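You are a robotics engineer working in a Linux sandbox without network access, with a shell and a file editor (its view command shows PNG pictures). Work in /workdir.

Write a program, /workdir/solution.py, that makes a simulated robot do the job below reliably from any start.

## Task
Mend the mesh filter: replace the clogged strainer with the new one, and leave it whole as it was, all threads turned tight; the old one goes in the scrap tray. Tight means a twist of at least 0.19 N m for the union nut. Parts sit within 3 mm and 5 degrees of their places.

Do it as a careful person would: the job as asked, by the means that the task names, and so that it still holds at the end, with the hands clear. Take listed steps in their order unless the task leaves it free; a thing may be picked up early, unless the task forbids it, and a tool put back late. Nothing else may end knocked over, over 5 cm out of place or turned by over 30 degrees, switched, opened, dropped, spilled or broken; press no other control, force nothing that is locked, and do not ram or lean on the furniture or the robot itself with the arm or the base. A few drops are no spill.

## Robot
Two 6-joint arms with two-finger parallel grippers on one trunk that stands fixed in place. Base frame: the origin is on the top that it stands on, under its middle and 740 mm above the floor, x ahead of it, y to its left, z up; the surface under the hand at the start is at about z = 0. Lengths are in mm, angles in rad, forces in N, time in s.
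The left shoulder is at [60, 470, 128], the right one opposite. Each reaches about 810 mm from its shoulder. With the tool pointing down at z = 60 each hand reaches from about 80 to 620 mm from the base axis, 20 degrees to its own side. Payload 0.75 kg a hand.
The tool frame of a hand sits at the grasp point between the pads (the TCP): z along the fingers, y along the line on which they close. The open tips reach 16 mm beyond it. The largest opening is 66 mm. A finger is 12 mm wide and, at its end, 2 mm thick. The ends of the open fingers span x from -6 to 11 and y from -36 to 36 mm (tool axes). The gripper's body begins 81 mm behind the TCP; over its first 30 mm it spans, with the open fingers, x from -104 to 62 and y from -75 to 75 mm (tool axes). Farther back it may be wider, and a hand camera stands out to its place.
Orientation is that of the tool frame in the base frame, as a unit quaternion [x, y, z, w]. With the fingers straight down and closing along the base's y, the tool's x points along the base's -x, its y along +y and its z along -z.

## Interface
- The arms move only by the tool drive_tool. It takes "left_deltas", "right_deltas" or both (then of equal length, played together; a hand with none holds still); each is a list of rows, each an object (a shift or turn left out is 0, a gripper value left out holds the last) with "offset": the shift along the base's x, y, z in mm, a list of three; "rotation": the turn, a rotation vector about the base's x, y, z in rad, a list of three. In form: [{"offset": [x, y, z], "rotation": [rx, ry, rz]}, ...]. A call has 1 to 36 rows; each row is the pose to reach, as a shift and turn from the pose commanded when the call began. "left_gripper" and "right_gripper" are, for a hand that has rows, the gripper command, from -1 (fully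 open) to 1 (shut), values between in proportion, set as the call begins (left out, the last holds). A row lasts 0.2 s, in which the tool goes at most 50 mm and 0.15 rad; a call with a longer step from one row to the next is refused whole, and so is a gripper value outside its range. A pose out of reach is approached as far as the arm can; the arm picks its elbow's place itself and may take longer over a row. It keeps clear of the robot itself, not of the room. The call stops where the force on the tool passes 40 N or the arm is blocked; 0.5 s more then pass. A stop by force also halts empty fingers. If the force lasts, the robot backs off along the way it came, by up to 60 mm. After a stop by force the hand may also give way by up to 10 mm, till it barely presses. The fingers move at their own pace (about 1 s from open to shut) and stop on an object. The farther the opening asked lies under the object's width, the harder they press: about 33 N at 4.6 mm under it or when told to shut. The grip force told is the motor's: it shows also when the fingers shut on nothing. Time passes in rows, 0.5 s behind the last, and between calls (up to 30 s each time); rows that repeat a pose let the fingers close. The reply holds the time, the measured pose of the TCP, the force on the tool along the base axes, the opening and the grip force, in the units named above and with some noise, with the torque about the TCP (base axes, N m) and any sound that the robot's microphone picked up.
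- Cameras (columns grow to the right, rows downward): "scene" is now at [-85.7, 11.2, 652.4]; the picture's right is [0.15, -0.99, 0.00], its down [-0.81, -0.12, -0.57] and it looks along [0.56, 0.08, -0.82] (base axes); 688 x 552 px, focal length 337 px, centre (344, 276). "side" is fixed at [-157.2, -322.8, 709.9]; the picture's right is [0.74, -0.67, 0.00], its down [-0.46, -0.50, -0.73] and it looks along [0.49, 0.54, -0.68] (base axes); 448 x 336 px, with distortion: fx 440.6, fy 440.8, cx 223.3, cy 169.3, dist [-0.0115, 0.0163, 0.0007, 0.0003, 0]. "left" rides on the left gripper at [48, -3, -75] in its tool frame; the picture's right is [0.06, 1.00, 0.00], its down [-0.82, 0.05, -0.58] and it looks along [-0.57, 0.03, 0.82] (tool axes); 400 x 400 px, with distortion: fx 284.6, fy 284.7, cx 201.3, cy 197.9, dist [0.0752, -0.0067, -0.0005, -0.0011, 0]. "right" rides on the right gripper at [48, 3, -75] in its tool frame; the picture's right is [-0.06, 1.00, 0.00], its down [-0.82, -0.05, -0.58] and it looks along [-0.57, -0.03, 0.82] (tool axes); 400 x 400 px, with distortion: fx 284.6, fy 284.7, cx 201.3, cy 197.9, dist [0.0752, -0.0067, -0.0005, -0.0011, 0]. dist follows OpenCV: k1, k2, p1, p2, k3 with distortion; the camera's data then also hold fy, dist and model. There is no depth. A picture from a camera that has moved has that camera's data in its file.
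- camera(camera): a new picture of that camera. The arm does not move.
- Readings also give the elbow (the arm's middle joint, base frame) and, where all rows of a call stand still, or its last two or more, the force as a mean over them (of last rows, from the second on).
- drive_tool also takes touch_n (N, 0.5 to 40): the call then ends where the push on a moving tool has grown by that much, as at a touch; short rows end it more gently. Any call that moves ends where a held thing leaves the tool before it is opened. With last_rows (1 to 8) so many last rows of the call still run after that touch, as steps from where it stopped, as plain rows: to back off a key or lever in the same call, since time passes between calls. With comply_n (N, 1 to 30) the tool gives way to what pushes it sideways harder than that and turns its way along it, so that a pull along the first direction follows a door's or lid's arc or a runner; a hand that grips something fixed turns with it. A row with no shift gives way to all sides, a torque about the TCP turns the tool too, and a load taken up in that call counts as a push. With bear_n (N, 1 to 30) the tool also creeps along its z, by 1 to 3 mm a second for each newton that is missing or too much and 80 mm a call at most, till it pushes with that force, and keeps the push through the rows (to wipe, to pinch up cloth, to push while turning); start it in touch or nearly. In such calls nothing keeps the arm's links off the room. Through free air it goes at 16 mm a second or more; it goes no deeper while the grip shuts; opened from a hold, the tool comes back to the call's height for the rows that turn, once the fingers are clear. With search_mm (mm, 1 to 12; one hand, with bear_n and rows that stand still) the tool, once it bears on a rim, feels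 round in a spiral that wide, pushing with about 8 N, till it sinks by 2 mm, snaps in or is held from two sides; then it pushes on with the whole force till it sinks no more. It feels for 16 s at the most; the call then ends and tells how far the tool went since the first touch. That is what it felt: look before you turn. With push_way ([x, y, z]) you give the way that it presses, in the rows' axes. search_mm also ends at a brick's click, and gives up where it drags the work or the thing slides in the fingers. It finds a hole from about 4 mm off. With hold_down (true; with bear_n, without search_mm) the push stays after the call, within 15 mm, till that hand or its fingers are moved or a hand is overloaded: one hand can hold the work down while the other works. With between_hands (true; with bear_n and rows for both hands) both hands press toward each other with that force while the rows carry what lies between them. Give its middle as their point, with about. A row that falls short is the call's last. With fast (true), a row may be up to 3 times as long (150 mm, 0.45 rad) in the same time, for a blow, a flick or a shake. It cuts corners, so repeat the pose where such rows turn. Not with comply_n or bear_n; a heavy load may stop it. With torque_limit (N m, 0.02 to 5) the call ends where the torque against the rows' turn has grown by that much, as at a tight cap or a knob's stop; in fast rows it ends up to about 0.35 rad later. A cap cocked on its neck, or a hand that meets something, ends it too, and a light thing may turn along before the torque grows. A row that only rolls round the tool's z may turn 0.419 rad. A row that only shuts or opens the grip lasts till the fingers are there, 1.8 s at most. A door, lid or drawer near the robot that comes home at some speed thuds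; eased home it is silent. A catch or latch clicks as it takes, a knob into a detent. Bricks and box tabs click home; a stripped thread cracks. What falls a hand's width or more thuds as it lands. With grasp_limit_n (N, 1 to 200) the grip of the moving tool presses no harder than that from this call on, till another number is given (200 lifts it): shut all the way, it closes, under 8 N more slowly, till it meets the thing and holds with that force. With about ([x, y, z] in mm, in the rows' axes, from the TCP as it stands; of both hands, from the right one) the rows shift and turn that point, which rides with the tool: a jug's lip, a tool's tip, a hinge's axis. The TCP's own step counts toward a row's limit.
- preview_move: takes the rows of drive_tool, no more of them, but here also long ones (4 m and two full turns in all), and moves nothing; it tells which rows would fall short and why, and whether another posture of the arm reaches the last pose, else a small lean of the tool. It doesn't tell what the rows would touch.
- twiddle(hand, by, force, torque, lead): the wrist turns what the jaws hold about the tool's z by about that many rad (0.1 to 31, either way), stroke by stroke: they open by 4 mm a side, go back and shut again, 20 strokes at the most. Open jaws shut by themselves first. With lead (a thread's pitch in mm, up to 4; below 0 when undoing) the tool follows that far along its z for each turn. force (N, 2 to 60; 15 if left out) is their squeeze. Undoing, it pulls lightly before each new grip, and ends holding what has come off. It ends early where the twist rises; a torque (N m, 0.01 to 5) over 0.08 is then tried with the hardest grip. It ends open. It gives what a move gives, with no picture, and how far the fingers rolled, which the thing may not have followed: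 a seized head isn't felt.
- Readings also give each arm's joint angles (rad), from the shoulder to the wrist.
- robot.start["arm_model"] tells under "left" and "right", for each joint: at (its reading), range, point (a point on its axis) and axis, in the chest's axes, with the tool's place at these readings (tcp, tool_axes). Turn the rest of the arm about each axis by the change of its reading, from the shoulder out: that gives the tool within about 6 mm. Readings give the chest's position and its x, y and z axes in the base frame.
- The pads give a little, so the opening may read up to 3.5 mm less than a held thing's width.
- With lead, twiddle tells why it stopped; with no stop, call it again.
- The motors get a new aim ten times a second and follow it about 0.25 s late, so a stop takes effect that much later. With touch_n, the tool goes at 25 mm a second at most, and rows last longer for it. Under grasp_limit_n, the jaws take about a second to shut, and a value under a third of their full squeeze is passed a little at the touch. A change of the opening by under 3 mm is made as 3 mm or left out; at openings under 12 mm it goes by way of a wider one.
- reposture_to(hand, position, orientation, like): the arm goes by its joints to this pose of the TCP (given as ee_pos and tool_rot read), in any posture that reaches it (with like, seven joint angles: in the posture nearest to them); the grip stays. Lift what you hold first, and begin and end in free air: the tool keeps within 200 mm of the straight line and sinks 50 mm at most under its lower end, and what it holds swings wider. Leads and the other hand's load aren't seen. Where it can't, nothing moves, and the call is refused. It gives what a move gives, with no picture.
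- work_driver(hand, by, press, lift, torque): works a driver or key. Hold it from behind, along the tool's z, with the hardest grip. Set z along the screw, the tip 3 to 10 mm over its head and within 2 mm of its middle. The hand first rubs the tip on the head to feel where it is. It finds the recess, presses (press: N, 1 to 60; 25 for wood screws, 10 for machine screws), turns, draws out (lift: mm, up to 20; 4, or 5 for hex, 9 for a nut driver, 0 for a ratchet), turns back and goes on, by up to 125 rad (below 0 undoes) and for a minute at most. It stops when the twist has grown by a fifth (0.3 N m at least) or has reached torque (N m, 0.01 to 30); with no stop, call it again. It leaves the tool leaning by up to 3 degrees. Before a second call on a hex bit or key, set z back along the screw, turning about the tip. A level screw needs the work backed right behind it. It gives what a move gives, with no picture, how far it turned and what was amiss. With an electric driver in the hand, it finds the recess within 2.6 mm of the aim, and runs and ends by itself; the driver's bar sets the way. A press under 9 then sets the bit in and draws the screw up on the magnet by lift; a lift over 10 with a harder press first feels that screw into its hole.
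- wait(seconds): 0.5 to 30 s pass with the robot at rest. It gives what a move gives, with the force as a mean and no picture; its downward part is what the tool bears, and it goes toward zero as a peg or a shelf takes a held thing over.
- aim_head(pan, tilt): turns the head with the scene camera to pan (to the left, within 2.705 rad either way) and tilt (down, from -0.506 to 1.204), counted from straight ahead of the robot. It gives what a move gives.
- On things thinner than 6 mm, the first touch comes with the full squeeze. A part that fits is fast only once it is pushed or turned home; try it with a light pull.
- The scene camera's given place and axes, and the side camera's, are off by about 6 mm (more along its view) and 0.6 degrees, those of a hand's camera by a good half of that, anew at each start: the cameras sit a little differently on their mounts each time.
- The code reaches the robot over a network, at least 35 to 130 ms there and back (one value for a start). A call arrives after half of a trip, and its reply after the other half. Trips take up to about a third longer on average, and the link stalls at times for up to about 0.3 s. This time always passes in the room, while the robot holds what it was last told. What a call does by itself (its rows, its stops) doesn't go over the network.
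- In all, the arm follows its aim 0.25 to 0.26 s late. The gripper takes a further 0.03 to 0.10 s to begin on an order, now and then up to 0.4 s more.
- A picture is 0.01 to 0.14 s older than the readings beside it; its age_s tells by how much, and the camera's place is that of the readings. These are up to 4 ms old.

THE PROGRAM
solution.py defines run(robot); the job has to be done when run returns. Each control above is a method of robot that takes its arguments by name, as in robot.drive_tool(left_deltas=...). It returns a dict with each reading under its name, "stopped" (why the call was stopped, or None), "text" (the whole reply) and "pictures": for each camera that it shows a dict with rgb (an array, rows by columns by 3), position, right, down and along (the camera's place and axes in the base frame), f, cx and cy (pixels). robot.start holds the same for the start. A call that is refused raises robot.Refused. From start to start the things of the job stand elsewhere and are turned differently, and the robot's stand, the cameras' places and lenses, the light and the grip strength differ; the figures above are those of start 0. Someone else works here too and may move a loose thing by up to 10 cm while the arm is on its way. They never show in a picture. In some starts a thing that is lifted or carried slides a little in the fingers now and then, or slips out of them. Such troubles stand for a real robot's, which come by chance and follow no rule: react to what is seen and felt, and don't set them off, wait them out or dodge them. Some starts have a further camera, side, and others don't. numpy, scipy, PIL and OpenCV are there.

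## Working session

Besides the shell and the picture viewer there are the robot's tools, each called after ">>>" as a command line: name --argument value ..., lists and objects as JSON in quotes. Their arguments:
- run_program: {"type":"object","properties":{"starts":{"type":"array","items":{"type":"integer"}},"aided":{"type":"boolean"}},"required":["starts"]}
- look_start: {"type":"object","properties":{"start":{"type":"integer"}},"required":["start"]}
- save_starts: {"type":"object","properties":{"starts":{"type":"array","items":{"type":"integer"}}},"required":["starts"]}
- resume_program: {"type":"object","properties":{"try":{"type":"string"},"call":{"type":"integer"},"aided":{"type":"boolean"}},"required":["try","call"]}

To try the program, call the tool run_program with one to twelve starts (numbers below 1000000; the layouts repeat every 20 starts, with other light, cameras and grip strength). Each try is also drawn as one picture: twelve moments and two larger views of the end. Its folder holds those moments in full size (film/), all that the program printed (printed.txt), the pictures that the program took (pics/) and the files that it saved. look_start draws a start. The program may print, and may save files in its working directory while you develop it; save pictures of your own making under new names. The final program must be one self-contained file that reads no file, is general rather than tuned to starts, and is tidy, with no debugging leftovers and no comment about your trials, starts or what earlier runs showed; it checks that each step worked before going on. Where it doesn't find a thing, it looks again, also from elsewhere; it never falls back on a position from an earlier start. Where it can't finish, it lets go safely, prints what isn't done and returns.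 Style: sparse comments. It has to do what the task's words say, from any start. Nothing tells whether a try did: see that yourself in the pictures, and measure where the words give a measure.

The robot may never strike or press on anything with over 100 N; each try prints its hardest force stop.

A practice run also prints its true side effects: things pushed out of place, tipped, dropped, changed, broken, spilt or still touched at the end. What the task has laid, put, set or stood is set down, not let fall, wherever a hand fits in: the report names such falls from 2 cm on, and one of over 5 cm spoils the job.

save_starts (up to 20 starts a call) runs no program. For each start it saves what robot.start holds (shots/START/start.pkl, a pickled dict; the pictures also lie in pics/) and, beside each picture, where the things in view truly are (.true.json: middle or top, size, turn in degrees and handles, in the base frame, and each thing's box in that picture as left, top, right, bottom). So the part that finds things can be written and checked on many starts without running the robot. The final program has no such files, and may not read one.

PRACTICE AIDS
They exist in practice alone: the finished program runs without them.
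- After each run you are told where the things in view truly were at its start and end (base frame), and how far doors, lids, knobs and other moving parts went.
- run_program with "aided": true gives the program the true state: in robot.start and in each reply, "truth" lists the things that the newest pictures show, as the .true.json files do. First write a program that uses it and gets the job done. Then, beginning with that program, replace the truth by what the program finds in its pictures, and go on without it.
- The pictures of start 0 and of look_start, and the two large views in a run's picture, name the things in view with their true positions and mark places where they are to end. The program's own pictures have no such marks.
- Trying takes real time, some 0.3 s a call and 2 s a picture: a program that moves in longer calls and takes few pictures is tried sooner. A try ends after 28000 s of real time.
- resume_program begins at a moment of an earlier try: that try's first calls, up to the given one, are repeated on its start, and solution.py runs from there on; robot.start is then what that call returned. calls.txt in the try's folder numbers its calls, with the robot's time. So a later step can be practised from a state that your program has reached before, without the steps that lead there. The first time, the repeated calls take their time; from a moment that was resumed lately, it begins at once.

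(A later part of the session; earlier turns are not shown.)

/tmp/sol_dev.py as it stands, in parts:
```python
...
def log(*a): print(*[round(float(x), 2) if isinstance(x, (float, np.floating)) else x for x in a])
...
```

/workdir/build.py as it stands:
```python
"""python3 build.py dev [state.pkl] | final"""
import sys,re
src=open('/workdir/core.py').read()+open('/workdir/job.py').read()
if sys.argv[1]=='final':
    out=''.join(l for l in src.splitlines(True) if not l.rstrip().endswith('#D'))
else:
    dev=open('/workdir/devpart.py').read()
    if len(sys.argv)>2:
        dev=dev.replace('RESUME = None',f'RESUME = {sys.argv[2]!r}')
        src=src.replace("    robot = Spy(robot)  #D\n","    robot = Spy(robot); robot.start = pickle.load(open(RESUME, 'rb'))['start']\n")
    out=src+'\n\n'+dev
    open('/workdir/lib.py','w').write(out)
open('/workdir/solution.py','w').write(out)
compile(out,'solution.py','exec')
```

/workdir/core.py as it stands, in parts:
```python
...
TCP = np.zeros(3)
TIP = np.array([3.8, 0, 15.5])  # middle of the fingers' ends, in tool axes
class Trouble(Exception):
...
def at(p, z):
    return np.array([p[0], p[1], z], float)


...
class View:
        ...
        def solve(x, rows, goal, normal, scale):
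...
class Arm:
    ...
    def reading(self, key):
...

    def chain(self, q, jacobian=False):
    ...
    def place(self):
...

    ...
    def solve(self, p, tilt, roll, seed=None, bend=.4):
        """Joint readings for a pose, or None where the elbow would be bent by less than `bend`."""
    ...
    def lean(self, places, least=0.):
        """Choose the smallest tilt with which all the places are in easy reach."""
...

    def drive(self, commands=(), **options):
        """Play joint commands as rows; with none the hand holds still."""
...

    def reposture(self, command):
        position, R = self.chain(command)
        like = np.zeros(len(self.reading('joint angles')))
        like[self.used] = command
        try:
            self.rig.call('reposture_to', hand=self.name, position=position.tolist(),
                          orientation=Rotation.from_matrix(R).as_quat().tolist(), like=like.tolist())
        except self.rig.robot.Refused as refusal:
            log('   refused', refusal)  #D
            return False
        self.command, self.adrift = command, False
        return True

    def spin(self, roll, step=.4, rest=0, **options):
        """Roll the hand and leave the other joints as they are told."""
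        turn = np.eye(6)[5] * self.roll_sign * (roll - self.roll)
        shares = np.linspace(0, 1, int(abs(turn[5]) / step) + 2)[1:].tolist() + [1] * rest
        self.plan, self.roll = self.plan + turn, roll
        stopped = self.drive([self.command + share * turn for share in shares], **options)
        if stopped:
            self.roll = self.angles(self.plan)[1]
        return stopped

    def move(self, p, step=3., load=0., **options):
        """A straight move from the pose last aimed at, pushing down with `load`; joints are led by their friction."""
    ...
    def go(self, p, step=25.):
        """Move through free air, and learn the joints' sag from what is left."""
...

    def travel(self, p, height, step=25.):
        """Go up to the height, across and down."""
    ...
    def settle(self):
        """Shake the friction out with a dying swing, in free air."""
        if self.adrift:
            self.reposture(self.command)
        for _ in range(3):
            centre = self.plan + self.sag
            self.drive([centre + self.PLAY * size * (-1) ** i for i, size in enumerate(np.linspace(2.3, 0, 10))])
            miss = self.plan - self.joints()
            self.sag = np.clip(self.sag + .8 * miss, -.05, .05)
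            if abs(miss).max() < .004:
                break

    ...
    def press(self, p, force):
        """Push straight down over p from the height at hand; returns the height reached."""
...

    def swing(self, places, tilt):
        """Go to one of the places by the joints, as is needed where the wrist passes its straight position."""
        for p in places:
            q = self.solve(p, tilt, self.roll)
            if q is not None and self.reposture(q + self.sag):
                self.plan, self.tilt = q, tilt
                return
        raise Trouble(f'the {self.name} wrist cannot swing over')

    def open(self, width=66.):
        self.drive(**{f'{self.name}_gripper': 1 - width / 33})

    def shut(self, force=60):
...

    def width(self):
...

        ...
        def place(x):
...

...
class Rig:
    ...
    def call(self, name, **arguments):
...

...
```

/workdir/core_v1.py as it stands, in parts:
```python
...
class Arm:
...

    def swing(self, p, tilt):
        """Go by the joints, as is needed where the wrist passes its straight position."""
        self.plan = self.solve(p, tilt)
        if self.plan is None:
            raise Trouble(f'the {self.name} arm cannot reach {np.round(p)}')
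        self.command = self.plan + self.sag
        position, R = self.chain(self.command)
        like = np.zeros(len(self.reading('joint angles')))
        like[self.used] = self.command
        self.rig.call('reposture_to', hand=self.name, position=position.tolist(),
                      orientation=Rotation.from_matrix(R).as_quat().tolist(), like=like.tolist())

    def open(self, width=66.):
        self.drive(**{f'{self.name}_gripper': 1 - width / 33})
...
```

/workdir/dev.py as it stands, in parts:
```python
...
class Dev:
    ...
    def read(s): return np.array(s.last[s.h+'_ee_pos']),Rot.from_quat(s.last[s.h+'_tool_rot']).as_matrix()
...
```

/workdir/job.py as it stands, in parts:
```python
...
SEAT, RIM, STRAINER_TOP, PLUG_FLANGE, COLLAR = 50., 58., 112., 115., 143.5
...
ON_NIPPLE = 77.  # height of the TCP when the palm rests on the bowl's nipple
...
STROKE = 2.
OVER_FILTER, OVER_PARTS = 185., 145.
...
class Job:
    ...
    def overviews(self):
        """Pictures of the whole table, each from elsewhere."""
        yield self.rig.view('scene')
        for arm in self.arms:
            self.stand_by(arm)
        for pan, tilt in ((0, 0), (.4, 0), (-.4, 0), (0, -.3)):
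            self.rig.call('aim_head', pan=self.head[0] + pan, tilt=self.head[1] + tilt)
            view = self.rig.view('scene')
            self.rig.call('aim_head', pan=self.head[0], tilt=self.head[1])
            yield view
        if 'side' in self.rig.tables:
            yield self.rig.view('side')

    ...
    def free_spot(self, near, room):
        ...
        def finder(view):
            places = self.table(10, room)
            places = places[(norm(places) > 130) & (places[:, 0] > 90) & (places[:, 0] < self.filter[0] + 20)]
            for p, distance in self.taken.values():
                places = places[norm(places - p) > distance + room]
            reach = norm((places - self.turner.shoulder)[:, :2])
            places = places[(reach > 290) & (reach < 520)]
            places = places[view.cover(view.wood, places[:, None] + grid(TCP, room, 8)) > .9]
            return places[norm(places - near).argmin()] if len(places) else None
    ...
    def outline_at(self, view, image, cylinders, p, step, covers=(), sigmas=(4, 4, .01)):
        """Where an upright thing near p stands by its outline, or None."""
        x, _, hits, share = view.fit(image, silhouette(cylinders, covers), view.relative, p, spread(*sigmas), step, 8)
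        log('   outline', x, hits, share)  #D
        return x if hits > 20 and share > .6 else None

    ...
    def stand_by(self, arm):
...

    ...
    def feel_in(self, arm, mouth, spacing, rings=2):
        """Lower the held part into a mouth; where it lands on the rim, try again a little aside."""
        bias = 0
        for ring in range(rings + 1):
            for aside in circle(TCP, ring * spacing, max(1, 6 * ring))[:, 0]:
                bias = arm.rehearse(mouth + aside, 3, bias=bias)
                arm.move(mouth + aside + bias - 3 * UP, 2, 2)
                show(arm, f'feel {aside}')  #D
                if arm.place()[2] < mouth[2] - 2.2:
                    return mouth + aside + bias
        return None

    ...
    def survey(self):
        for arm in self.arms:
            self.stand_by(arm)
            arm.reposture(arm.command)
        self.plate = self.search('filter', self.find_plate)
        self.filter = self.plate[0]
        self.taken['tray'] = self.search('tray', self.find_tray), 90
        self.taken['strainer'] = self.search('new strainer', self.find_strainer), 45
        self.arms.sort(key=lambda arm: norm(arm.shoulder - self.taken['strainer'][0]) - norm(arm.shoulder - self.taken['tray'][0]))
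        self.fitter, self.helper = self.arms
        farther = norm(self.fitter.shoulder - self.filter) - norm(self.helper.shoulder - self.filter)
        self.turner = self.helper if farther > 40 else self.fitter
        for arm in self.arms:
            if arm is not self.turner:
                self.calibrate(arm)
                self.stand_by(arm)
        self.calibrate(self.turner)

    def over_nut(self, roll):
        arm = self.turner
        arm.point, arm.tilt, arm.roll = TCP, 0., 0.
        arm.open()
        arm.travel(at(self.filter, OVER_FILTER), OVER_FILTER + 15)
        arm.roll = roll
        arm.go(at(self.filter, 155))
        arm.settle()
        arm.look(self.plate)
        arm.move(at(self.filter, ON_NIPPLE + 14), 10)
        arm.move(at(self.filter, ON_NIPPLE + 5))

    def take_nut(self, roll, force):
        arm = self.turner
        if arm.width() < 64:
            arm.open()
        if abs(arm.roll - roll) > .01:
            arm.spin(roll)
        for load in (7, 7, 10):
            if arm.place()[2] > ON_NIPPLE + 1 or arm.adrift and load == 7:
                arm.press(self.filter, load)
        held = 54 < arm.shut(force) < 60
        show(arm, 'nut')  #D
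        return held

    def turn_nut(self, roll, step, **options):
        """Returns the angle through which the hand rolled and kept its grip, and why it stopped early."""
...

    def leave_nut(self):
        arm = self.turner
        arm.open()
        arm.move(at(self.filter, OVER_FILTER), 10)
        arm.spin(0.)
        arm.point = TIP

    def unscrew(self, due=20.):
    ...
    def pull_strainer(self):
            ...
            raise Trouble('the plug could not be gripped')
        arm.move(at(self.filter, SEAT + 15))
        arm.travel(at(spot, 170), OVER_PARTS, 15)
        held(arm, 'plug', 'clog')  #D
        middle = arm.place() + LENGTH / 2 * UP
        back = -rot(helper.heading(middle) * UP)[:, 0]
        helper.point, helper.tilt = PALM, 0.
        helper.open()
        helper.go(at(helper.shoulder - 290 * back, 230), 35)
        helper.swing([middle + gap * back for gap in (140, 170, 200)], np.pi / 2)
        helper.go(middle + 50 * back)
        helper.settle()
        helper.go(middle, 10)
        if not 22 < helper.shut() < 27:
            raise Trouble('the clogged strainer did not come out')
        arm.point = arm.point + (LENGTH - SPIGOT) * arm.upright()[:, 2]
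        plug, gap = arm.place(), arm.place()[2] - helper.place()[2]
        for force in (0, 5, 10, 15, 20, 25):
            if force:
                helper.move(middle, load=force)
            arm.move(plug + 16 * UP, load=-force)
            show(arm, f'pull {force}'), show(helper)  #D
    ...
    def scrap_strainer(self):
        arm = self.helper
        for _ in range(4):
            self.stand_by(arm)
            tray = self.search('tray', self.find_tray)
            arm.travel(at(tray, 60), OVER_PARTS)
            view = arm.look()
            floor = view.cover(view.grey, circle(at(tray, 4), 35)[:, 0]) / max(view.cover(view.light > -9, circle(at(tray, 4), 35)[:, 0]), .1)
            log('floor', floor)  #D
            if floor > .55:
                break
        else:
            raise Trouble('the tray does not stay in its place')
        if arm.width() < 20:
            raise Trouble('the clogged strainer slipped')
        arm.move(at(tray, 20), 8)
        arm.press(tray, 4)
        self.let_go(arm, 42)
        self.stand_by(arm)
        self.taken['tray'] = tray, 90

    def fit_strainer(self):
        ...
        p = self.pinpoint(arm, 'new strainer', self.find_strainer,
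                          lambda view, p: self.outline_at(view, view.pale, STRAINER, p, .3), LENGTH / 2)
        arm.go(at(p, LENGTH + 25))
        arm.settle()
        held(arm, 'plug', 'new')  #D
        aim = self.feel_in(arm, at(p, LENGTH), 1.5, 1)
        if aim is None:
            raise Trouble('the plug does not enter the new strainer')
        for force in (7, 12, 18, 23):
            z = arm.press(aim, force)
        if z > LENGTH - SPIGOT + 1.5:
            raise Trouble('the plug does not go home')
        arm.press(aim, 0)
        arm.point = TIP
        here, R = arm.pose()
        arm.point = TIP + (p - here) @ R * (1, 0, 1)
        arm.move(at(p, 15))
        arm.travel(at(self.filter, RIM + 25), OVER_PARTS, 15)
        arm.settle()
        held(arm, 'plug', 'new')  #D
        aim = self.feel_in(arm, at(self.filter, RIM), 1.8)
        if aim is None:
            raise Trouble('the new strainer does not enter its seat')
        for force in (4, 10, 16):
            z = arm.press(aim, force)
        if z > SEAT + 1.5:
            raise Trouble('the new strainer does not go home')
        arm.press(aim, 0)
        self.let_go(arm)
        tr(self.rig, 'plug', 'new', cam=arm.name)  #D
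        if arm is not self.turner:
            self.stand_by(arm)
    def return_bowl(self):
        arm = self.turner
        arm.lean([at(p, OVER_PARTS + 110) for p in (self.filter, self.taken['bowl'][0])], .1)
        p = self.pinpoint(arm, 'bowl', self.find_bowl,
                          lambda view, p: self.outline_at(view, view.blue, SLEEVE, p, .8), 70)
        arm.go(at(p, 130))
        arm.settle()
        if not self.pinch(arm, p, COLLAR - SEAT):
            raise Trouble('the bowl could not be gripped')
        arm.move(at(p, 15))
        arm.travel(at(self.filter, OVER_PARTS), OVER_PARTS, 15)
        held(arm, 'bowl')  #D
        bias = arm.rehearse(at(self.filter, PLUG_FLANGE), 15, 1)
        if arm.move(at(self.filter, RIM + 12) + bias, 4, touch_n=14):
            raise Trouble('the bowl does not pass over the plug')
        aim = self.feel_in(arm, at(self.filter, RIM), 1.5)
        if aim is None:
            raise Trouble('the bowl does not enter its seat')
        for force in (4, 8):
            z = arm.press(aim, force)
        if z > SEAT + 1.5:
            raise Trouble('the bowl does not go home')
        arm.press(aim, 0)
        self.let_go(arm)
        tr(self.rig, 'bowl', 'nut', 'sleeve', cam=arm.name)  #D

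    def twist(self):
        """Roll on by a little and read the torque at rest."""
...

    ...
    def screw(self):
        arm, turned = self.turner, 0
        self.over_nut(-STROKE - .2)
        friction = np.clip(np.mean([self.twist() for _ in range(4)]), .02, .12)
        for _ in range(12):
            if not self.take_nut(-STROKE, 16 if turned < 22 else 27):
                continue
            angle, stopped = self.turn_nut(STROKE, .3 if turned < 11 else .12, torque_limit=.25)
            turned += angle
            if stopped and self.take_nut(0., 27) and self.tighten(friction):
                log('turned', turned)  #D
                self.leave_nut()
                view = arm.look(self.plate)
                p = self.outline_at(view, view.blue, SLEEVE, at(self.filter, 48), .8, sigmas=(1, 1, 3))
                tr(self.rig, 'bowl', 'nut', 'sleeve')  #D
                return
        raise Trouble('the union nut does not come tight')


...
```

```bash
cd /workdir && python3 - <<'EOF'
c=open('core.py').read()
a=c.index("    def reposture(self, command):"); b=c.index("    def spin(self")
c=c[:a]+'''    def anchor(self):
        """In free air, tell the robot the commanded pose outright."""
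        if not self.adrift:
            return
        position, R = self.chain(self.command)
        like = np.zeros(len(self.reading('joint angles')))
        like[self.used] = self.command
        try:
            self.rig.call('reposture_to', hand=self.name, position=position.tolist(),
                          orientation=Rotation.from_matrix(R).as_quat().tolist(), like=like.tolist())
            self.adrift = False
        except self.rig.robot.Refused as refusal:
            log('   refused', refusal)  #D
            pass

'''+c[b:]
c=c.replace("""        if self.adrift:
            self.reposture(self.command)
""","""        self.anchor()
""")
a=c.index("    def swing(self, places"); b=c.index("    def open(self")
c=c[:a]+'''    def swing(self, p, tilt):
        """Pass the wrist's straight position, with the whole arm in one plane."""
        self.anchor()
        q = self.solve(p, tilt, self.roll)
        if q is None:
            raise Trouble(f'the {self.name} arm cannot reach {np.round(p)}')
        commands = np.linspace(self.command, q + self.sag, 20)
        commands[:, 3] = 0
        self.plan, self.tilt = q, tilt
        if self.drive(commands):
            raise Trouble(f'the {self.name} arm was stopped')

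'''+c[b:]
open('core.py','w').write(c)

j=open('job.py').read()
j=j.replace("            arm.reposture(arm.command)\n","            arm.anchor()\n")
j=j.replace("""        helper.go(at(helper.shoulder - 290 * back, 230), 35)
        helper.swing([middle + gap * back for gap in (140, 170, 200)], np.pi / 2)
""","""        helper.go(at(middle + 210 * back, 230), 35)
        helper.swing(at(middle + 120 * back, 230), np.pi / 2)
""")
j=j.replace("""        self.stand_by(arm)
        helper.swing([at(helper.shoulder - r * back, z) for z in (200, 240) for r in (340, 290, 380)], 0.)
""","""        helper.go(at(middle + 120 * back, middle[2]))
        helper.swing(at(middle + 210 * back, 230), 0.)
        self.stand_by(arm)
""")
j=j.replace("if not 22 < helper.shut() < 27:","if not 19 < helper.shut() < 28:")
j=j.replace("if arm.width() < 20:","if arm.width() < 18:")
j=j.replace("""        arm.point, arm.tilt, arm.roll = TCP, 0., 0.
        arm.open()
        arm.travel(at(self.filter, OVER_FILTER), OVER_FILTER + 15)
        arm.roll = roll
        arm.go(at(self.filter, 155))
""","""        arm.point, arm.roll = TCP, 0.
        arm.open()
        arm.lean([at(self.filter, OVER_FILTER + 15)])
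        arm.travel(at(self.filter, OVER_FILTER + 15), OVER_FILTER + 15)
        arm.tilt = 0.
        arm.go(at(self.filter, 160))
        arm.spin(roll)
""")
j=j.replace("""        arm.move(at(self.filter, OVER_FILTER), 10)
        arm.spin(0.)
        arm.point = TIP
""","""        arm.move(at(self.filter, 160), 10)
        arm.spin(0.)
        arm.point = TIP
        arm.lean([at(self.filter, OVER_FILTER)], .2)
        arm.go(at(self.filter, OVER_FILTER))
""")
j=j.replace("""            places = places[(reach > 290) & (reach < 520)]""","""            places = places[(reach > 230) & (reach < 540)]""")
j=j.replace("return x if hits > 20 and share > .6 else None","return x if hits > 20 and share > .45 else None")
j=j.replace("""                if arm.place()[2] < mouth[2] - 2.2:
""","""                if arm.place()[2] < mouth[2] - 1.2 and arm.press(mouth + aside + bias, 6) < mouth[2] - 2.5:
""")
j=j.replace("for force in (7, 12, 18, 23):","for force in (12, 18, 23):").replace("for force in (4, 10, 16):","for force in (10, 16):")
j=j.replace("""        for force in (4, 8):
            z = arm.press(aim, force)
        if z > SEAT + 1.5:""","""        if arm.press(aim, 8) > SEAT + 1.5:""")
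j=j.replace("""        for load in (7, 7, 10):
            if arm.place()[2] > ON_NIPPLE + 1 or arm.adrift and load == 7:
                arm.press(self.filter, load)
""","""        for load in (6, 8, 10):
            if arm.place()[2] > ON_NIPPLE + 1.3 or arm.adrift and load == 6:
                arm.press(self.filter, load)
""")
j=j.replace("""        self.over_nut(-STROKE - .2)
        friction = np.clip(np.mean([self.twist() for _ in range(4)]), .02, .12)
""","""        self.over_nut(-STROKE - .2)
        arm.press(self.filter, 6)
        friction = np.clip(np.mean([self.twist() for _ in range(4)]), .04, .12)
""")
j=j.replace("""            angle, stopped = self.turn_nut(STROKE, .3 if turned < 11 else .12, torque_limit=.25)
            turned += angle
            if stopped and self.take_nut""","""            angle, stopped = self.turn_nut(STROKE, .3 if turned < 13 else .12, torque_limit=.32)
            turned += angle
            if (stopped or turned > 19) and self.take_nut""")
j=j.replace("16 if turned < 22 else 27","15 if turned < 22 else 27")
open('job.py','w').write(j)
EOF
python3 build.py dev
```

```text
(no output)
```

>>> run_program --starts '[100,101,102,104,105,106,107,109,111,112,117,118]' --aided true

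```text
start 100: the program ran to its end; ended at 446 s after 262 calls; force stops 0; side effects: none; picture: runs/023_start100/film.png
truly, at the start (base frame, mm): new strainer middle [319.0, -149.0, 31.0], turned -41.0 degrees; swirl plug middle [330.0, 0.0, 117.0], turned -90.0 degrees; filter bowl middle [330.0, 0.0, 103.0], turned -90.0 degrees; light guard sleeve middle [330.0, 0.0, 99.0], turned -90.0 degrees; union nut middle [330.0, 0.0, 57.0], turned -90.0 degrees; sieve scrap top [289.0, 256.0, 4.0], turned -100.0 degrees; scrap tray middle [289.0, 256.0, 15.0], turned -100.0 degrees; filter leaflet middle [535.0, 89.0, 133.0], turned -89.0 degrees
truly, at the end (base frame, mm): new strainer middle [330.0, 0.0, 81.0], turned -31.0 degrees; swirl plug middle [330.0, 0.0, 117.0], turned -89.0 degrees; filter bowl middle [330.0, 0.0, 103.0], turned -120.0 degrees; light guard sleeve middle [330.0, 0.0, 99.0], turned 139.0 degrees; union nut middle [330.0, 0.0, 57.0], turned 138.0 degrees; clogged strainer middle [295.0, 261.0, 17.0], turned 48.0 degrees; sieve scrap top [289.0, 256.0, 4.0], turned -100.0 degrees; scrap tray middle [289.0, 256.0, 15.0], turned -100.0 degrees; filter leaflet middle [535.0, 89.0, 133.0], turned -89.0 degrees
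4  50.18] tilt [-0.01  0.  ] F [-2.5 -5.2  3.8] Tz 0.02 w 12.7
209 press 8 r [335.14  -3.81  49.84] tilt [-0.01  0.  ] F [ 2.7  5.9 16. ] Tz -0.01 w 12.7
210 press 0 r [335.64  -3.07  49.93] tilt [-0.  0.] F [-1.4 -1.3  4.1] Tz 0.02 w 12.7
      true filter bowl [330.0, 0.0, 103.0] yaw -106.0 tilt 0 [50.0, 156.0]
      true light guard sleeve [330.0, 0.0, 105.0] yaw -164.0 tilt 0 [72.0, 138.0]
      true union nut [330.0, 0.0, 63.0] yaw -164.0 tilt 0 [54.0, 72.0]
===== tighten the union nut call 213 time 351.5 real 549
   plate 61 0.88 [-0.48 -0.14 -0.13]
224 press 6 r [334.8   -2.87  78.55] tilt [-0.01 -2.2 ] F [-2.  -5.5  2.9] Tz -0.02 w 65.6
   twist 0.04 -2.16 65.6
   twist 0.02 -2.11 65.6
   twist 0.01 -2.05 65.6
   twist 0.02 -2.01 65.6
229 nut r [334.61  -2.05  77.54] tilt [-0.01 -2.  ] F [0.7 1.9 4.5] Tz -0.02 w 57.5
230 turned r [335.12  -1.19  77.35] tilt [-0.01  1.98] F [1.9 3.5 4.6] Tz 0.15 w 57.5
233 nut r [335.    -1.46  77.43] tilt [-0.01 -1.99] F [-5.6 -8.9  0.6] Tz -0.06 w 57.5
234 turned r [335.21  -1.38  77.34] tilt [-0.01  1.99] F [-2.3 -5.4  0.6] Tz 0.07 w 57.2
237 nut r [334.61  -1.67  77.35] tilt [-0.01 -2.  ] F [-3.9 -8.   0.8] Tz 0.01 w 57.2
238 turned r [335.11  -1.57  77.25] tilt [-0.01  1.98] F [ 7.3 12.6  7. ] Tz 0.09 w 57.0
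241 nut r [335.6   -1.57  77.23] tilt [-0.01 -2.  ] F [-2.3 -4.7  0.8] Tz -0.07 w 56.7
242 turned r [334.83  -1.26  77.14] tilt [-0.01  1.98] F [5.  5.6 3.5] Tz 0.09 w 56.7
245 nut r [335.02  -1.47  77.34] tilt [-0.01 -1.99] F [-2.5 -4.1  2.5] Tz -0.08 w 56.7
   # 246 drive_tool stopped in row 34 (right hand): the torque grew by the amount asked; the commanded pose is now the measured one
246 turned r [334.83  -1.17  77.44] tilt [-0.    1.95] F [-0.3  0.1 -1.4] Tz -0.02 w 56.2
249 press 6 r [334.09  -1.02  79.38] tilt [-0.03 -0.01] F [4.7 7.4 5.9] Tz -0.04 w 65.9
250 press 8 r [334.    -0.64  79.56] tilt [-0.03 -0.01] F [-1.5 -2.3  4.5] Tz -0.03 w 65.9
251 press 10 r [333.48  -1.14  78.56] tilt [-0.03 -0.01] F [ 5.4  8.9 10.2] Tz 0.0 w 65.9
252 nut r [335.07  -2.33  78.49] tilt [-0.03 -0.01] F [3.1 3.  7. ] Tz 0.04 w 55.9
   twist 0.45 -0.0 55.9
   twist 0.4 0.04 55.9
turned 19.85
   plate 39 0.93 [-0.32  0.14  0.19]
   outline [336.04  -2.31  48.19] 44 0.61
      true filter bowl [330.0, 0.0, 103.0] yaw -120.0 tilt 0 [50.0, 156.0]
      true light guard sleeve [330.0, 0.0, 99.0] yaw 139.0 tilt 0 [66.0, 132.0]
      true union nut [330.0, 0.0, 57.0] yaw 138.0 tilt 0 [48.0, 66.0]
===== end call 262 real 768

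start 101: the program ran to its end; ended at 455 s after 264 calls; force stops 0; side effects: none; picture: runs/023_start101/film.png
truly, at the start (base frame, mm): new strainer middle [191.0, -180.0, 31.0], turned 148.0 degrees; swirl plug middle [280.0, -100.0, 117.0], turned -90.0 degrees; filter bowl middle [280.0, -100.0, 103.0], turned -90.0 degrees; light guard sleeve middle [280.0, -100.0, 99.0], turned -90.0 degrees; union nut middle [280.0, -100.0, 57.0], turned -90.0 degrees; sieve scrap top [256.0, 201.0, 4.0], turned -101.0 degrees; filter leaflet middle [446.0, -183.0, 133.0], turned -91.0 degrees; scrap tray middle [256.0, 201.0, 15.0], turned -101.0 degrees
truly, at the end (base frame, mm): new strainer middle [280.0, -100.0, 81.0], turned 145.0 degrees; swirl plug middle [279.0, -100.0, 117.0], turned -87.0 degrees; filter bowl middle [280.0, -100.0, 103.0], turned -98.0 degrees; light guard sleeve middle [280.0, -100.0, 99.0], turned -166.0 degrees; union nut middle [280.0, -100.0, 57.0], turned -166.0 degrees; clogged strainer middle [260.0, 201.0, 17.0], turned 36.0 degrees; sieve scrap top [256.0, 201.0, 4.0], turned -101.0 degrees; filter leaflet middle [446.0, -183.0, 133.0], turned -91.0 degrees; scrap tray middle [256.0, 201.0, 15.0], turned -101.0 degrees
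.62 -0.31]
      rehearse [-0.15 -1.55  0.57]
      rehearse [0.35 0.46 0.71]
212 feel [0. 0. 0.] r [275.69 -99.01  53.5 ] tilt [0. 0.] F [0.7 2.  4.1] Tz -0.02 w 12.8
213 press 6 r [276.22 -98.5   49.5 ] tilt [0. 0.] F [ 3.1  5.9 11.9] Tz 0.03 w 12.8
214 press 8 r [276.55 -97.79  49.53] tilt [ 0.01 -0.  ] F [ 3.2  3.6 18.2] Tz -0.04 w 12.8
215 press 0 r [276.44 -97.68  49.53] tilt [ 0.01 -0.  ] F [-3.  -4.8  2.6] Tz -0.01 w 12.8
      true filter bowl [280.0, -100.0, 103.0] yaw -83.0 tilt 0 [50.0, 156.0]
      true light guard sleeve [280.0, -101.0, 105.0] yaw -165.0 tilt 0 [72.0, 138.0]
      true union nut [280.0, -100.0, 63.0] yaw -165.0 tilt 0 [54.0, 72.0]
===== tighten the union nut call 218 time 363.6 real 595
   plate 46 0.84 [-0.09  0.02  0.06]
228 press 6 r [276.73 -97.55  79.55] tilt [-0.   -2.19] F [0.4 1.6 3.4] Tz 0.03 w 65.8
   twist 0.05 -2.15 65.8
   twist 0.01 -2.11 65.8
   twist -0.02 -2.05 65.8
   twist -0.01 -2.0 65.8
233 nut r [276.85 -97.93  77.72] tilt [-0. -2.] F [0.7 0.3 3.3] Tz 0.0 w 57.4
234 turned r [277.04 -97.93  77.48] tilt [-0.    1.98] F [2.3 2.3 3.9] Tz 0.13 w 57.4
237 nut r [277.13 -98.03  77.52] tilt [-0. -2.] F [3.3 4.1 3.4] Tz 0.01 w 57.4
238 turned r [276.82 -97.72  77.48] tilt [-0.    1.98] F [1.1 1.7 3.9] Tz 0.11 w 57.3
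241 nut r [277.35 -97.83  77.42] tilt [-0.   -1.99] F [-2.  -4.6  0. ] Tz -0.03 w 57.0
242 turned r [277.11 -97.73  77.29] tilt [-0.    1.98] F [1.5 0.9 4.1] Tz 0.15 w 56.9
245 nut r [277.55 -98.01  77.6 ] tilt [-0. -2.] F [-1.8 -5.1  1.6] Tz 0.02 w 56.5
246 turned r [276.84 -97.43  77.41] tilt [-0.    1.98] F [1.8 1.7 2.7] Tz 0.13 w 56.5
249 nut r [277.55 -98.21  77.59] tilt [-0. -2.] F [2.8 4.4 4.9] Tz 0.03 w 56.5
   # 250 drive_tool stopped in row 27 (right hand): the torque grew by the amount asked; the commanded pose is now the measured one
250 turned r [276.75 -97.91  77.5 ] tilt [-0.    0.98] F [ 0.5 -0.4  1.8] Tz -0.28 w 56.2
253 press 6 r [275.71 -96.72  77.99] tilt [-0.   -0.03] F [-1.1 -1.2  5.3] Tz 0.01 w 66.0
254 nut r [277.46 -97.41  78.2 ] tilt [-0.   -0.03] F [0.3 0.3 6.7] Tz 0.03 w 56.9
   twist 0.39 -0.02 56.9
   twist 0.59 -0.0 56.9
turned 18.88
   plate 35 0.97 [ 0.11 -0.16 -0.07]
   outline [276.17 -98.17  48.41] 36 0.64
      true filter bowl [280.0, -100.0, 103.0] yaw -98.0 tilt 0 [50.0, 156.0]
      true light guard sleeve [280.0, -100.0, 99.0] yaw -166.0 tilt 0 [66.0, 132.0]
      true union nut [280.0, -100.0, 57.0] yaw -166.0 tilt 0 [48.0, 66.0]
===== end call 264 real 817

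start 102: the program ran to its end; ended at 432 s after 257 calls; force stops 0; side effects: none; picture: runs/023_start102/film.png
truly, at the start (base frame, mm): new strainer middle [261.0, -160.0, 31.0], turned 100.0 degrees; swirl plug middle [330.0, 0.0, 117.0], turned -90.0 degrees; filter bowl middle [330.0, 0.0, 103.0], turned -90.0 degrees; light guard sleeve middle [330.0, 0.0, 99.0], turned -90.0 degrees; union nut middle [330.0, 0.0, 57.0], turned -90.0 degrees; sieve scrap top [361.0, 263.0, 4.0], turned -64.0 degrees; scrap tray middle [361.0, 263.0, 15.0], turned -64.0 degrees; filter leaflet middle [605.0, -9.0, 133.0], turned -96.0 degrees
truly, at the end (base frame, mm): new strainer middle [330.0, 0.0, 81.0], turned 104.0 degrees; swirl plug middle [330.0, 0.0, 117.0], turned -89.0 degrees; filter bowl middle [330.0, 1.0, 103.0], turned -114.0 degrees; light guard sleeve middle [331.0, 0.0, 99.0], turned -163.0 degrees; union nut middle [330.0, 0.0, 57.0], turned -165.0 degrees; clogged strainer middle [371.0, 265.0, 17.0], turned 56.0 degrees; sieve scrap top [361.0, 263.0, 4.0], turned -64.0 degrees; scrap tray middle [361.0, 263.0, 15.0], turned -64.0 degrees
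    rehearse [-0.66 -0.98 -4.38]
      rehearse [-0.08 -0.16  2.33]
203 feel [0. 0. 0.] r [326.4    1.69  50.58] tilt [-0.01 -0.  ] F [4.8 7.5 1.9] Tz -0.01 w 12.7
204 press 6 r [327.73   2.75  49.79] tilt [-0. -0.] F [ 3.5  5.5 12.3] Tz -0.02 w 12.7
205 press 8 r [327.96   3.13  49.71] tilt [ 0.01 -0.  ] F [-0.1  1.2  9.7] Tz -0.02 w 12.7
206 press 0 r [327.67   2.69  49.8 ] tilt [ 0. -0.] F [-3.8 -5.2 -0.4] Tz -0.01 w 12.7
      true filter bowl [330.0, -1.0, 103.0] yaw -88.0 tilt 0 [50.0, 156.0]
      true light guard sleeve [330.0, -1.0, 105.0] yaw -169.0 tilt 0 [72.0, 138.0]
      true union nut [330.0, 0.0, 63.0] yaw -167.0 tilt 0 [54.0, 72.0]
===== tighten the union nut call 209 time 341.6 real 542
   plate 61 0.87 [-0.29 -0.11 -0.32]
220 press 6 r [327.18   1.61  77.61] tilt [-0.  -2.2] F [-0.6 -0.4  6. ] Tz 0.03 w 65.6
   twist 0.04 -2.16 65.6
   twist 0.08 -2.11 65.6
   twist 0.02 -2.06 65.6
   twist 0.06 -2.01 65.6
225 nut r [327.5    3.83  77.53] tilt [-0. -2.] F [-0.5 -0.9  5.1] Tz -0.01 w 57.5
226 turned r [327.49   3.92  77.12] tilt [0.   1.98] F [-2.8 -6.2  2.2] Tz 0.13 w 57.5
229 nut r [327.62   3.92  77.43] tilt [ 0. -2.] F [ 6.8 11.5  9.8] Tz -0.01 w 57.0
230 turned r [327.08   3.72  76.84] tilt [0.   1.98] F [4.5 7.5 5.8] Tz 0.11 w 56.7
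233 nut r [327.71   3.72  77.34] tilt [ 0.01 -2.  ] F [-1.9 -2.5  4.5] Tz -0.05 w 56.4
234 turned r [327.27   3.92  77.04] tilt [0.   1.97] F [5.2 8.3 6.5] Tz 0.18 w 56.4
237 nut r [326.91   3.74  77.42] tilt [ 0. -2.] F [-3.  -5.3  3.5] Tz -0.02 w 56.7
238 turned r [327.27   3.62  77.14] tilt [0.   1.97] F [4.7 7.4 6. ] Tz 0.2 w 56.7
241 nut r [326.1    3.95  77.43] tilt [ 0. -2.] F [1.9 5.9 8.7] Tz -0.03 w 56.4
   # 242 drive_tool stopped in row 26 (right hand): the torque grew by the amount asked; the commanded pose is now the measured one
242 turned r [327.49   3.9   77.24] tilt [0.   0.94] F [1.1 1.  1.2] Tz -0.17 w 56.4
245 press 6 r [325.81   3.61  78.26] tilt [-0.   -0.02] F [4.2 8.5 3.3] Tz 0.02 w 65.9
246 nut r [327.1    2.48  78.08] tilt [-0.   -0.02] F [ 6.2 11.4  6.7] Tz -0.05 w 56.4
   twist 0.2 0.0 56.4
   twist 0.4 0.04 56.4
   twist 0.42 0.08 56.4
turned 18.84
   plate 40 1.0 [-0.26  0.06  0.18]
   outline [327.66   3.09  48.94] 44 0.62
      true filter bowl [330.0, 1.0, 103.0] yaw -114.0 tilt 0 [50.0, 156.0]
      true light guard sleeve [331.0, 0.0, 99.0] yaw -163.0 tilt 0 [66.0, 132.0]
      true union nut [330.0, 0.0, 57.0] yaw -165.0 tilt 0 [48.0, 66.0]
===== end call 257 real 763

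start 104: the program ran to its end; ended at 336 s after 210 calls; force stops 0; side effects: none; picture: runs/023_start104/film.png
truly, at the start (base frame, mm): new strainer middle [411.0, -202.0, 31.0], turned 175.0 degrees; swirl plug middle [330.0, 0.0, 117.0], turned -90.0 degrees; filter bowl middle [330.0, 0.0, 103.0], turned -90.0 degrees; light guard sleeve middle [330.0, 0.0, 99.0], turned -90.0 degrees; union nut middle [330.0, 0.0, 57.0], turned -90.0 degrees; sieve scrap top [266.0, 201.0, 4.0], turned -110.0 degrees; scrap tray middle [266.0, 201.0, 15.0], turned -110.0 degrees; filter leaflet middle [557.0, 110.0, 133.0], turned -76.0 degrees
truly, at the end (base frame, mm): new strainer middle [330.0, 0.0, 81.0], turned -161.0 degrees; swirl plug middle [330.0, -1.0, 117.0], turned -89.0 degrees; filter bowl middle [251.0, -128.0, 53.0], turned -66.0 degrees; light guard sleeve middle [251.0, -128.0, 51.0], turned 63.0 degrees; union nut middle [251.0, -128.0, 9.0], turned 63.0 degrees; clogged strainer middle [277.0, 210.0, 16.0], turned -142.0 degrees; sieve scrap top [266.0, 201.0, 4.0], turned -110.0 degrees; scrap tray middle [266.0, 201.0, 15.0], turned -110.0 degrees; filter leaflet middle [557.0, 110.0, 133.0], turned -76.0 degrees
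.7] Tz 0.0 w 12.6
181 press 10 r [327.78   3.26  50.32] tilt [-0. -0.] F [ 0.5  3.4 12.4] Tz -0.02 w 12.6
182 press 16 r [327.29   2.49  50.42] tilt [-0. -0.] F [ 5.4  9.2 21.6] Tz -0.02 w 12.6
183 press 0 r [327.38   2.34  50.7 ] tilt [-0.  0.] F [-4.9 -8.8 -0.7] Tz 0.01 w 12.6
      true new strainer [330.0, 0.0, 81.0] yaw -161.0 tilt 0 [50.0, 112.0]
      true swirl plug [330.0, -1.0, 117.0] yaw -89.0 tilt 2 [104.0, 130.0]
===== put the bowl back call 186 time 319.3 real 481
   bowl [ 246.94 -120.93    0.  ] 1.0 0.81
search bowl [ 246.94 -120.93    0.  ]
   bowl [ 252.94 -118.93    0.  ] 1.0 0.33
   bowl [ 246.94 -120.93    0.  ] 1.0 0.78
search bowl [ 246.94 -120.93    0.  ]
   bowl [ 251.8  -118.64    0.  ] 1.0 0.33
   bowl [ 246.94 -120.93    0.  ] 1.0 0.78
search bowl [ 246.94 -120.93    0.  ]
   bowl [ 251.94 -117.93    0.  ] 0.96 0.36
   bowl [ 246.94 -120.93    0.  ] 1.0 0.75
search bowl [ 246.94 -120.93    0.  ]
   bowl [ 252.05 -118.71    0.  ] 1.0 0.31
   bowl [ 246.94 -120.93    0.  ] 1.0 0.78
search bowl [ 246.94 -120.93    0.  ]
   bowl [ 252.34 -119.13    0.  ] 0.96 0.33
Stopped: the bowl could not be made out. Not done: put the bowl back; tighten the union nut
Traceback (most recent call last):
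  File "solution.py", line 1049, in run
    steps[0][1]()
    ~~~~~~~~~~~^^
  File "solution.py", line 984, in return_bowl
    p = self.pinpoint(arm, 'bowl', self.find_bowl,
  File "solution.py", line 718, in pinpoint
    raise Trouble(f'the {name} could not be made out')
<run_path>.Trouble: the bowl could not be made out

206 end r [ 237.94 -139.17  154.94] tilt [0. 0.] F [3.8 7.8 0.4] Tz 0.0 w 27.5
206 end l [329.84 400.27 244.35] tilt [0.01 0.  ] F [-0.2  0.2  0.7] Tz 0.0 w 41.9
      true new strainer [330.0, 0.0, 81.0] yaw -161.0 tilt 0 [50.0, 112.0]
      true swirl plug [330.0, -1.0, 117.0] yaw -89.0 tilt 2 [104.0, 130.0]
      true filter bowl [251.0, -128.0, 53.0] yaw -66.0 tilt 0 [0.0, 106.0]
      true light guard sleeve [251.0, -128.0, 51.0] yaw 63.0 tilt 0 [18.0, 84.0]
      true union nut [251.0, -128.0, 9.0] yaw 63.0 tilt 0 [0.0, 18.0]
      true clogged strainer [277.0, 210.0, 16.0] yaw -142.0 tilt 90 [-2.0, 35.0]
      true sieve scrap None yaw -110.0 tilt None None
      true scrap tray [266.0, 201.0, 15.0] yaw -110.0 tilt 0 [0.0, 30.0]
      true filter leaflet [557.0, 110.0, 133.0] yaw -76.0 tilt 0 [0.0, 265.0]
===== end call 210 real 498

start 105: the program ran to its end; ended at 439 s after 267 calls; force stops 0; side effects: none; picture: runs/023_start105/film.png
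truly, at the start (base frame, mm): new strainer middle [62.0, -125.0, 31.0], turned -17.0 degrees; swirl plug middle [230.0, -100.0, 117.0], turned -90.0 degrees; filter bowl middle [230.0, -100.0, 103.0], turned -90.0 degrees; light guard sleeve middle [230.0, -100.0, 99.0], turned -90.0 degrees; union nut middle [230.0, -100.0, 57.0], turned -90.0 degrees; sieve scrap top [104.0, 156.0, 4.0], turned -58.0 degrees; filter leaflet middle [403.0, -31.0, 133.0], turned -88.0 degrees
truly, at the end (base frame, mm): new strainer middle [230.0, -100.0, 81.0], turned -44.0 degrees; swirl plug middle [230.0, -100.0, 117.0], turned -80.0 degrees; filter bowl middle [230.0, -100.0, 103.0], turned -101.0 degrees; light guard sleeve middle [230.0, -100.0, 99.0], turned 176.0 degrees; union nut middle [230.0, -100.0, 57.0], turned -179.0 degrees; clogged strainer middle [99.0, 160.0, 17.0], turned 9.0 degrees; sieve scrap top [104.0, 156.0, 4.0], turned -58.0 degrees; filter leaflet middle [403.0, -31.0, 133.0], turned -88.0 degrees; scrap tray middle [104.0, 156.0, 15.0], turned -58.0 degrees
press 8 r [ 235.54 -108.15   49.91] tilt [-0.   -0.01] F [-0.6  1.6 18.9] Tz 0.0 w 12.8
214 press 0 r [ 235.47 -106.95   49.98] tilt [ 0.   -0.01] F [-0.8 -3.8  4.9] Tz 0.08 w 12.8
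      true filter bowl [230.0, -100.0, 103.0] yaw -84.0 tilt 0 [50.0, 156.0]
      true light guard sleeve [230.0, -99.0, 105.0] yaw -171.0 tilt 0 [72.0, 138.0]
      true union nut [230.0, -100.0, 63.0] yaw -162.0 tilt 0 [54.0, 72.0]
===== tighten the union nut call 217 time 348.5 real 548
   plate 57 0.93 [-0.28  0.14 -0.31]
228 press 6 r [ 235.19 -107.31   78.91] tilt [-0.01 -2.21] F [-0.7  0.5  1.9] Tz -0.05 w 65.8
   twist -0.01 -2.16 65.8
   twist 0.0 -2.12 65.8
   twist 0.07 -2.06 65.8
   twist 0.07 -2.01 65.8
233 nut r [ 234.96 -106.33   77.65] tilt [-0. -2.] F [-0.5  1.7  1.3] Tz 0.0 w 57.4
234 turned r [ 233.57 -105.52   77.68] tilt [-0.    1.98] F [3.4 8.9 1.7] Tz 0.14 w 57.1
237 nut r [ 234.48 -105.98   77.77] tilt [-0. -2.] F [0.5 2.3 1.3] Tz 0.01 w 56.8
238 turned r [ 233.69 -105.73   77.47] tilt [-0.    1.98] F [1.8 5.6 1.9] Tz 0.12 w 56.8
241 nut r [ 235.14 -106.07   77.29] tilt [-0. -2.] F [-0.3  2.9  0.3] Tz 0.02 w 56.5
242 turned r [ 233.57 -105.7    77.28] tilt [-0.    1.98] F [2.5 3.8 0.4] Tz 0.12 w 56.5
245 nut r [ 234.48 -106.2    77.39] tilt [-0.   -2.01] F [0.7 2.2 1.1] Tz 0.0 w 56.5
246 turned r [ 233.74 -105.39   77.37] tilt [-0.    1.99] F [3.2 7.5 2.9] Tz 0.1 w 56.5
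249 nut r [ 234.48 -106.3    77.39] tilt [-0. -2.] F [0.8 2.6 0.3] Tz -0.03 w 56.8
   # 250 drive_tool stopped in row 30 (right hand): the torque grew by the amount asked; the commanded pose is now the measured one
250 turned r [ 234.13 -106.19   77.44] tilt [-0.    1.29] F [ 0.8  2.1 -0.6] Tz -0.27 w 56.3
253 press 6 r [ 233.89 -107.09   78.81] tilt [-0.02 -0.04] F [-1.8 -3.1  1.9] Tz 0.01 w 66.1
254 press 8 r [ 234.54 -106.67   78.69] tilt [-0.01 -0.05] F [-0.2  1.1  4.7] Tz 0.0 w 66.1
255 press 10 r [ 235.04 -106.75   78.25] tilt [-0.01 -0.05] F [-0.1  2.5  8.8] Tz 0.0 w 66.1
256 nut r [ 234.33 -106.36   78.24] tilt [-0.01 -0.05] F [ 1.1  3.1 11.8] Tz 0.01 w 56.8
   twist 0.37 -0.04 56.8
   twist 0.34 0.01 56.5
   twist 0.4 0.06 56.3
turned 19.25
   plate 35 0.95 [ 0.08 -0.08  0.01]
   outline [ 233.6  -106.4    48.11] 38 0.63
      true filter bowl [230.0, -100.0, 103.0] yaw -101.0 tilt 0 [50.0, 156.0]
      true light guard sleeve [230.0, -100.0, 99.0] yaw 176.0 tilt 0 [66.0, 132.0]
      true union nut [230.0, -100.0, 57.0] yaw -179.0 tilt 0 [48.0, 66.0]
===== end call 267 real 751

start 106: the program ran to its end; ended at 478 s after 279 calls; force stops 0; side effects: none; picture: runs/023_start106/film.png
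truly, at the start (base frame, mm): new strainer middle [177.0, -134.0, 31.0], turned -177.0 degrees; swirl plug middle [330.0, -50.0, 117.0], turned -90.0 degrees; filter bowl middle [330.0, -50.0, 103.0], turned -90.0 degrees; light guard sleeve middle [330.0, -50.0, 99.0], turned -90.0 degrees; union nut middle [330.0, -50.0, 57.0], turned -90.0 degrees; sieve scrap top [252.0, 170.0, 4.0], turned -95.0 degrees; scrap tray middle [252.0, 170.0, 15.0], turned -95.0 degrees; filter leaflet middle [540.0, 84.0, 133.0], turned -87.0 degrees
truly, at the end (base frame, mm): new strainer middle [330.0, -50.0, 81.0], turned 170.0 degrees; swirl plug middle [330.0, -50.0, 117.0], turned -90.0 degrees; filter bowl middle [330.0, -50.0, 103.0], turned 31.0 degrees; light guard sleeve middle [330.0, -50.0, 99.0], turned 29.0 degrees; union nut middle [330.0, -50.0, 57.0], turned 24.0 degrees; clogged strainer middle [251.0, 162.0, 16.0], turned 33.0 degrees; sieve scrap top [252.0, 170.0, 4.0], turned -95.0 degrees; scrap tray middle [252.0, 170.0, 15.0], turned -95.0 degrees; filter leaflet middle [540.0, 84.0, 133.0], turned -87.0 degrees
5.77 -59.13  49.61] tilt [-0. -0.] F [0.8 3.2 8. ] Tz -0.02 w 13.0
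228 press 8 r [347.25 -58.44  49.59] tilt [ 0.01 -0.01] F [ 3.6  4.8 17.3] Tz -0.01 w 13.0
229 press 0 r [346.95 -58.49  49.54] tilt [ 0.01 -0.01] F [ 1.1 -0.1  5.8] Tz 0.0 w 13.0
      true filter bowl [330.0, -50.0, 103.0] yaw -17.0 tilt 0 [50.0, 156.0]
      true light guard sleeve [330.0, -50.0, 105.0] yaw 63.0 tilt 0 [72.0, 138.0]
      true union nut [330.0, -50.0, 63.0] yaw 62.0 tilt 0 [54.0, 72.0]
===== tighten the union nut call 232 time 387.2 real 607
   plate 47 0.84 [-0.16  0.04  0.29]
241 press 6 r [345.22 -59.38  77.94] tilt [-0.01 -2.21] F [-3.5 -5.   1.2] Tz -0.01 w 65.9
   twist -0.04 -2.16 65.9
   twist 0.02 -2.1 65.9
   twist 0.07 -2.06 65.9
   twist 0.07 -2.01 65.9
246 nut r [346.2  -59.15  77.13] tilt [-0.01 -2.01] F [-4.4 -5.3  0.1] Tz 0.02 w 57.2
247 turned r [345.46 -57.74  77.  ] tilt [-0.01  1.98] F [4.4 4.7 6.1] Tz 0.08 w 57.2
250 nut r [346.7  -58.83  77.13] tilt [-0.01 -2.  ] F [2.2 3.5 6.1] Tz -0.03 w 57.6
251 turned r [345.29 -57.83  76.87] tilt [-0.01  1.98] F [-0.1  1.2  2.5] Tz 0.16 w 57.6
254 nut r [346.77 -58.65  77.14] tilt [-0. -2.] F [3.8 3.6 5.3] Tz 0.02 w 57.6
255 turned r [345.37 -57.74  77.  ] tilt [-0.01  1.97] F [3.9 6.  6. ] Tz 0.18 w 57.6
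258 nut r [346.58 -58.75  77.13] tilt [-0.01 -2.  ] F [-4.  -4.9  0.1] Tz 0.0 w 57.2
259 turned r [345.47 -57.63  76.98] tilt [-0.01  1.98] F [-2.4 -3.1  1.1] Tz 0.15 w 57.2
262 nut r [346.78 -58.44  77.14] tilt [-0. -2.] F [4.1 4.9 5.2] Tz 0.02 w 56.9
   # 263 drive_tool stopped in row 32 (right hand): the torque grew by the amount asked; the commanded pose is now the measured one
263 turned r [345.38 -58.34  77.1 ] tilt [-0.01  1.6 ] F [-3.8 -4.1 -2.1] Tz -0.23 w 56.5
266 press 6 r [344.94 -57.7   79.67] tilt [-0.02 -0.03] F [ -7.5 -10.   -1.5] Tz -0.06 w 65.9
267 press 8 r [345.23 -57.49  79.69] tilt [-0.02 -0.03] F [-1.  -0.9  5.4] Tz 0.0 w 65.9
268 press 10 r [345.71 -56.88  79.77] tilt [-0.02 -0.03] F [-2.3 -3.3  6.8] Tz -0.11 w 65.9
269 nut r [346.62 -57.64  79.42] tilt [-0.02 -0.03] F [2.4 4.1 9.6] Tz 0.04 w 55.8
   twist 0.34 -0.02 55.8
   twist 0.47 0.01 56.2
turned 19.53
   plate 36 0.95 [ 0.22 -0.21 -0.07]
   outline [345.97 -58.66  48.72] 35 0.58
      true filter bowl [330.0, -50.0, 103.0] yaw 31.0 tilt 0 [50.0, 156.0]
      true light guard sleeve [330.0, -50.0, 99.0] yaw 29.0 tilt 0 [66.0, 132.0]
      true union nut [330.0, -50.0, 57.0] yaw 24.0 tilt 0 [48.0, 66.0]
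===== end call 279 real 827

start 107: the program ran to its end; ended at 437 s after 266 calls; force stops 0; side effects: none; picture: runs/023_start107/film.png
truly, at the start (base frame, mm): new strainer middle [245.0, -249.0, 31.0], turned -36.0 degrees; swirl plug middle [230.0, 0.0, 117.0], turned -90.0 degrees; filter bowl middle [230.0, 0.0, 103.0], turned -90.0 degrees; light guard sleeve middle [230.0, 0.0, 99.0], turned -90.0 degrees; union nut middle [230.0, 0.0, 57.0], turned -90.0 degrees; clogged strainer middle [230.0, 0.0, 81.0], turned -90.0 degrees; sieve scrap top [120.0, 250.0, 4.0], turned -61.0 degrees; filter leaflet middle [442.0, -103.0, 133.0], turned -77.0 degrees; scrap tray middle [120.0, 250.0, 15.0], turned -61.0 degrees
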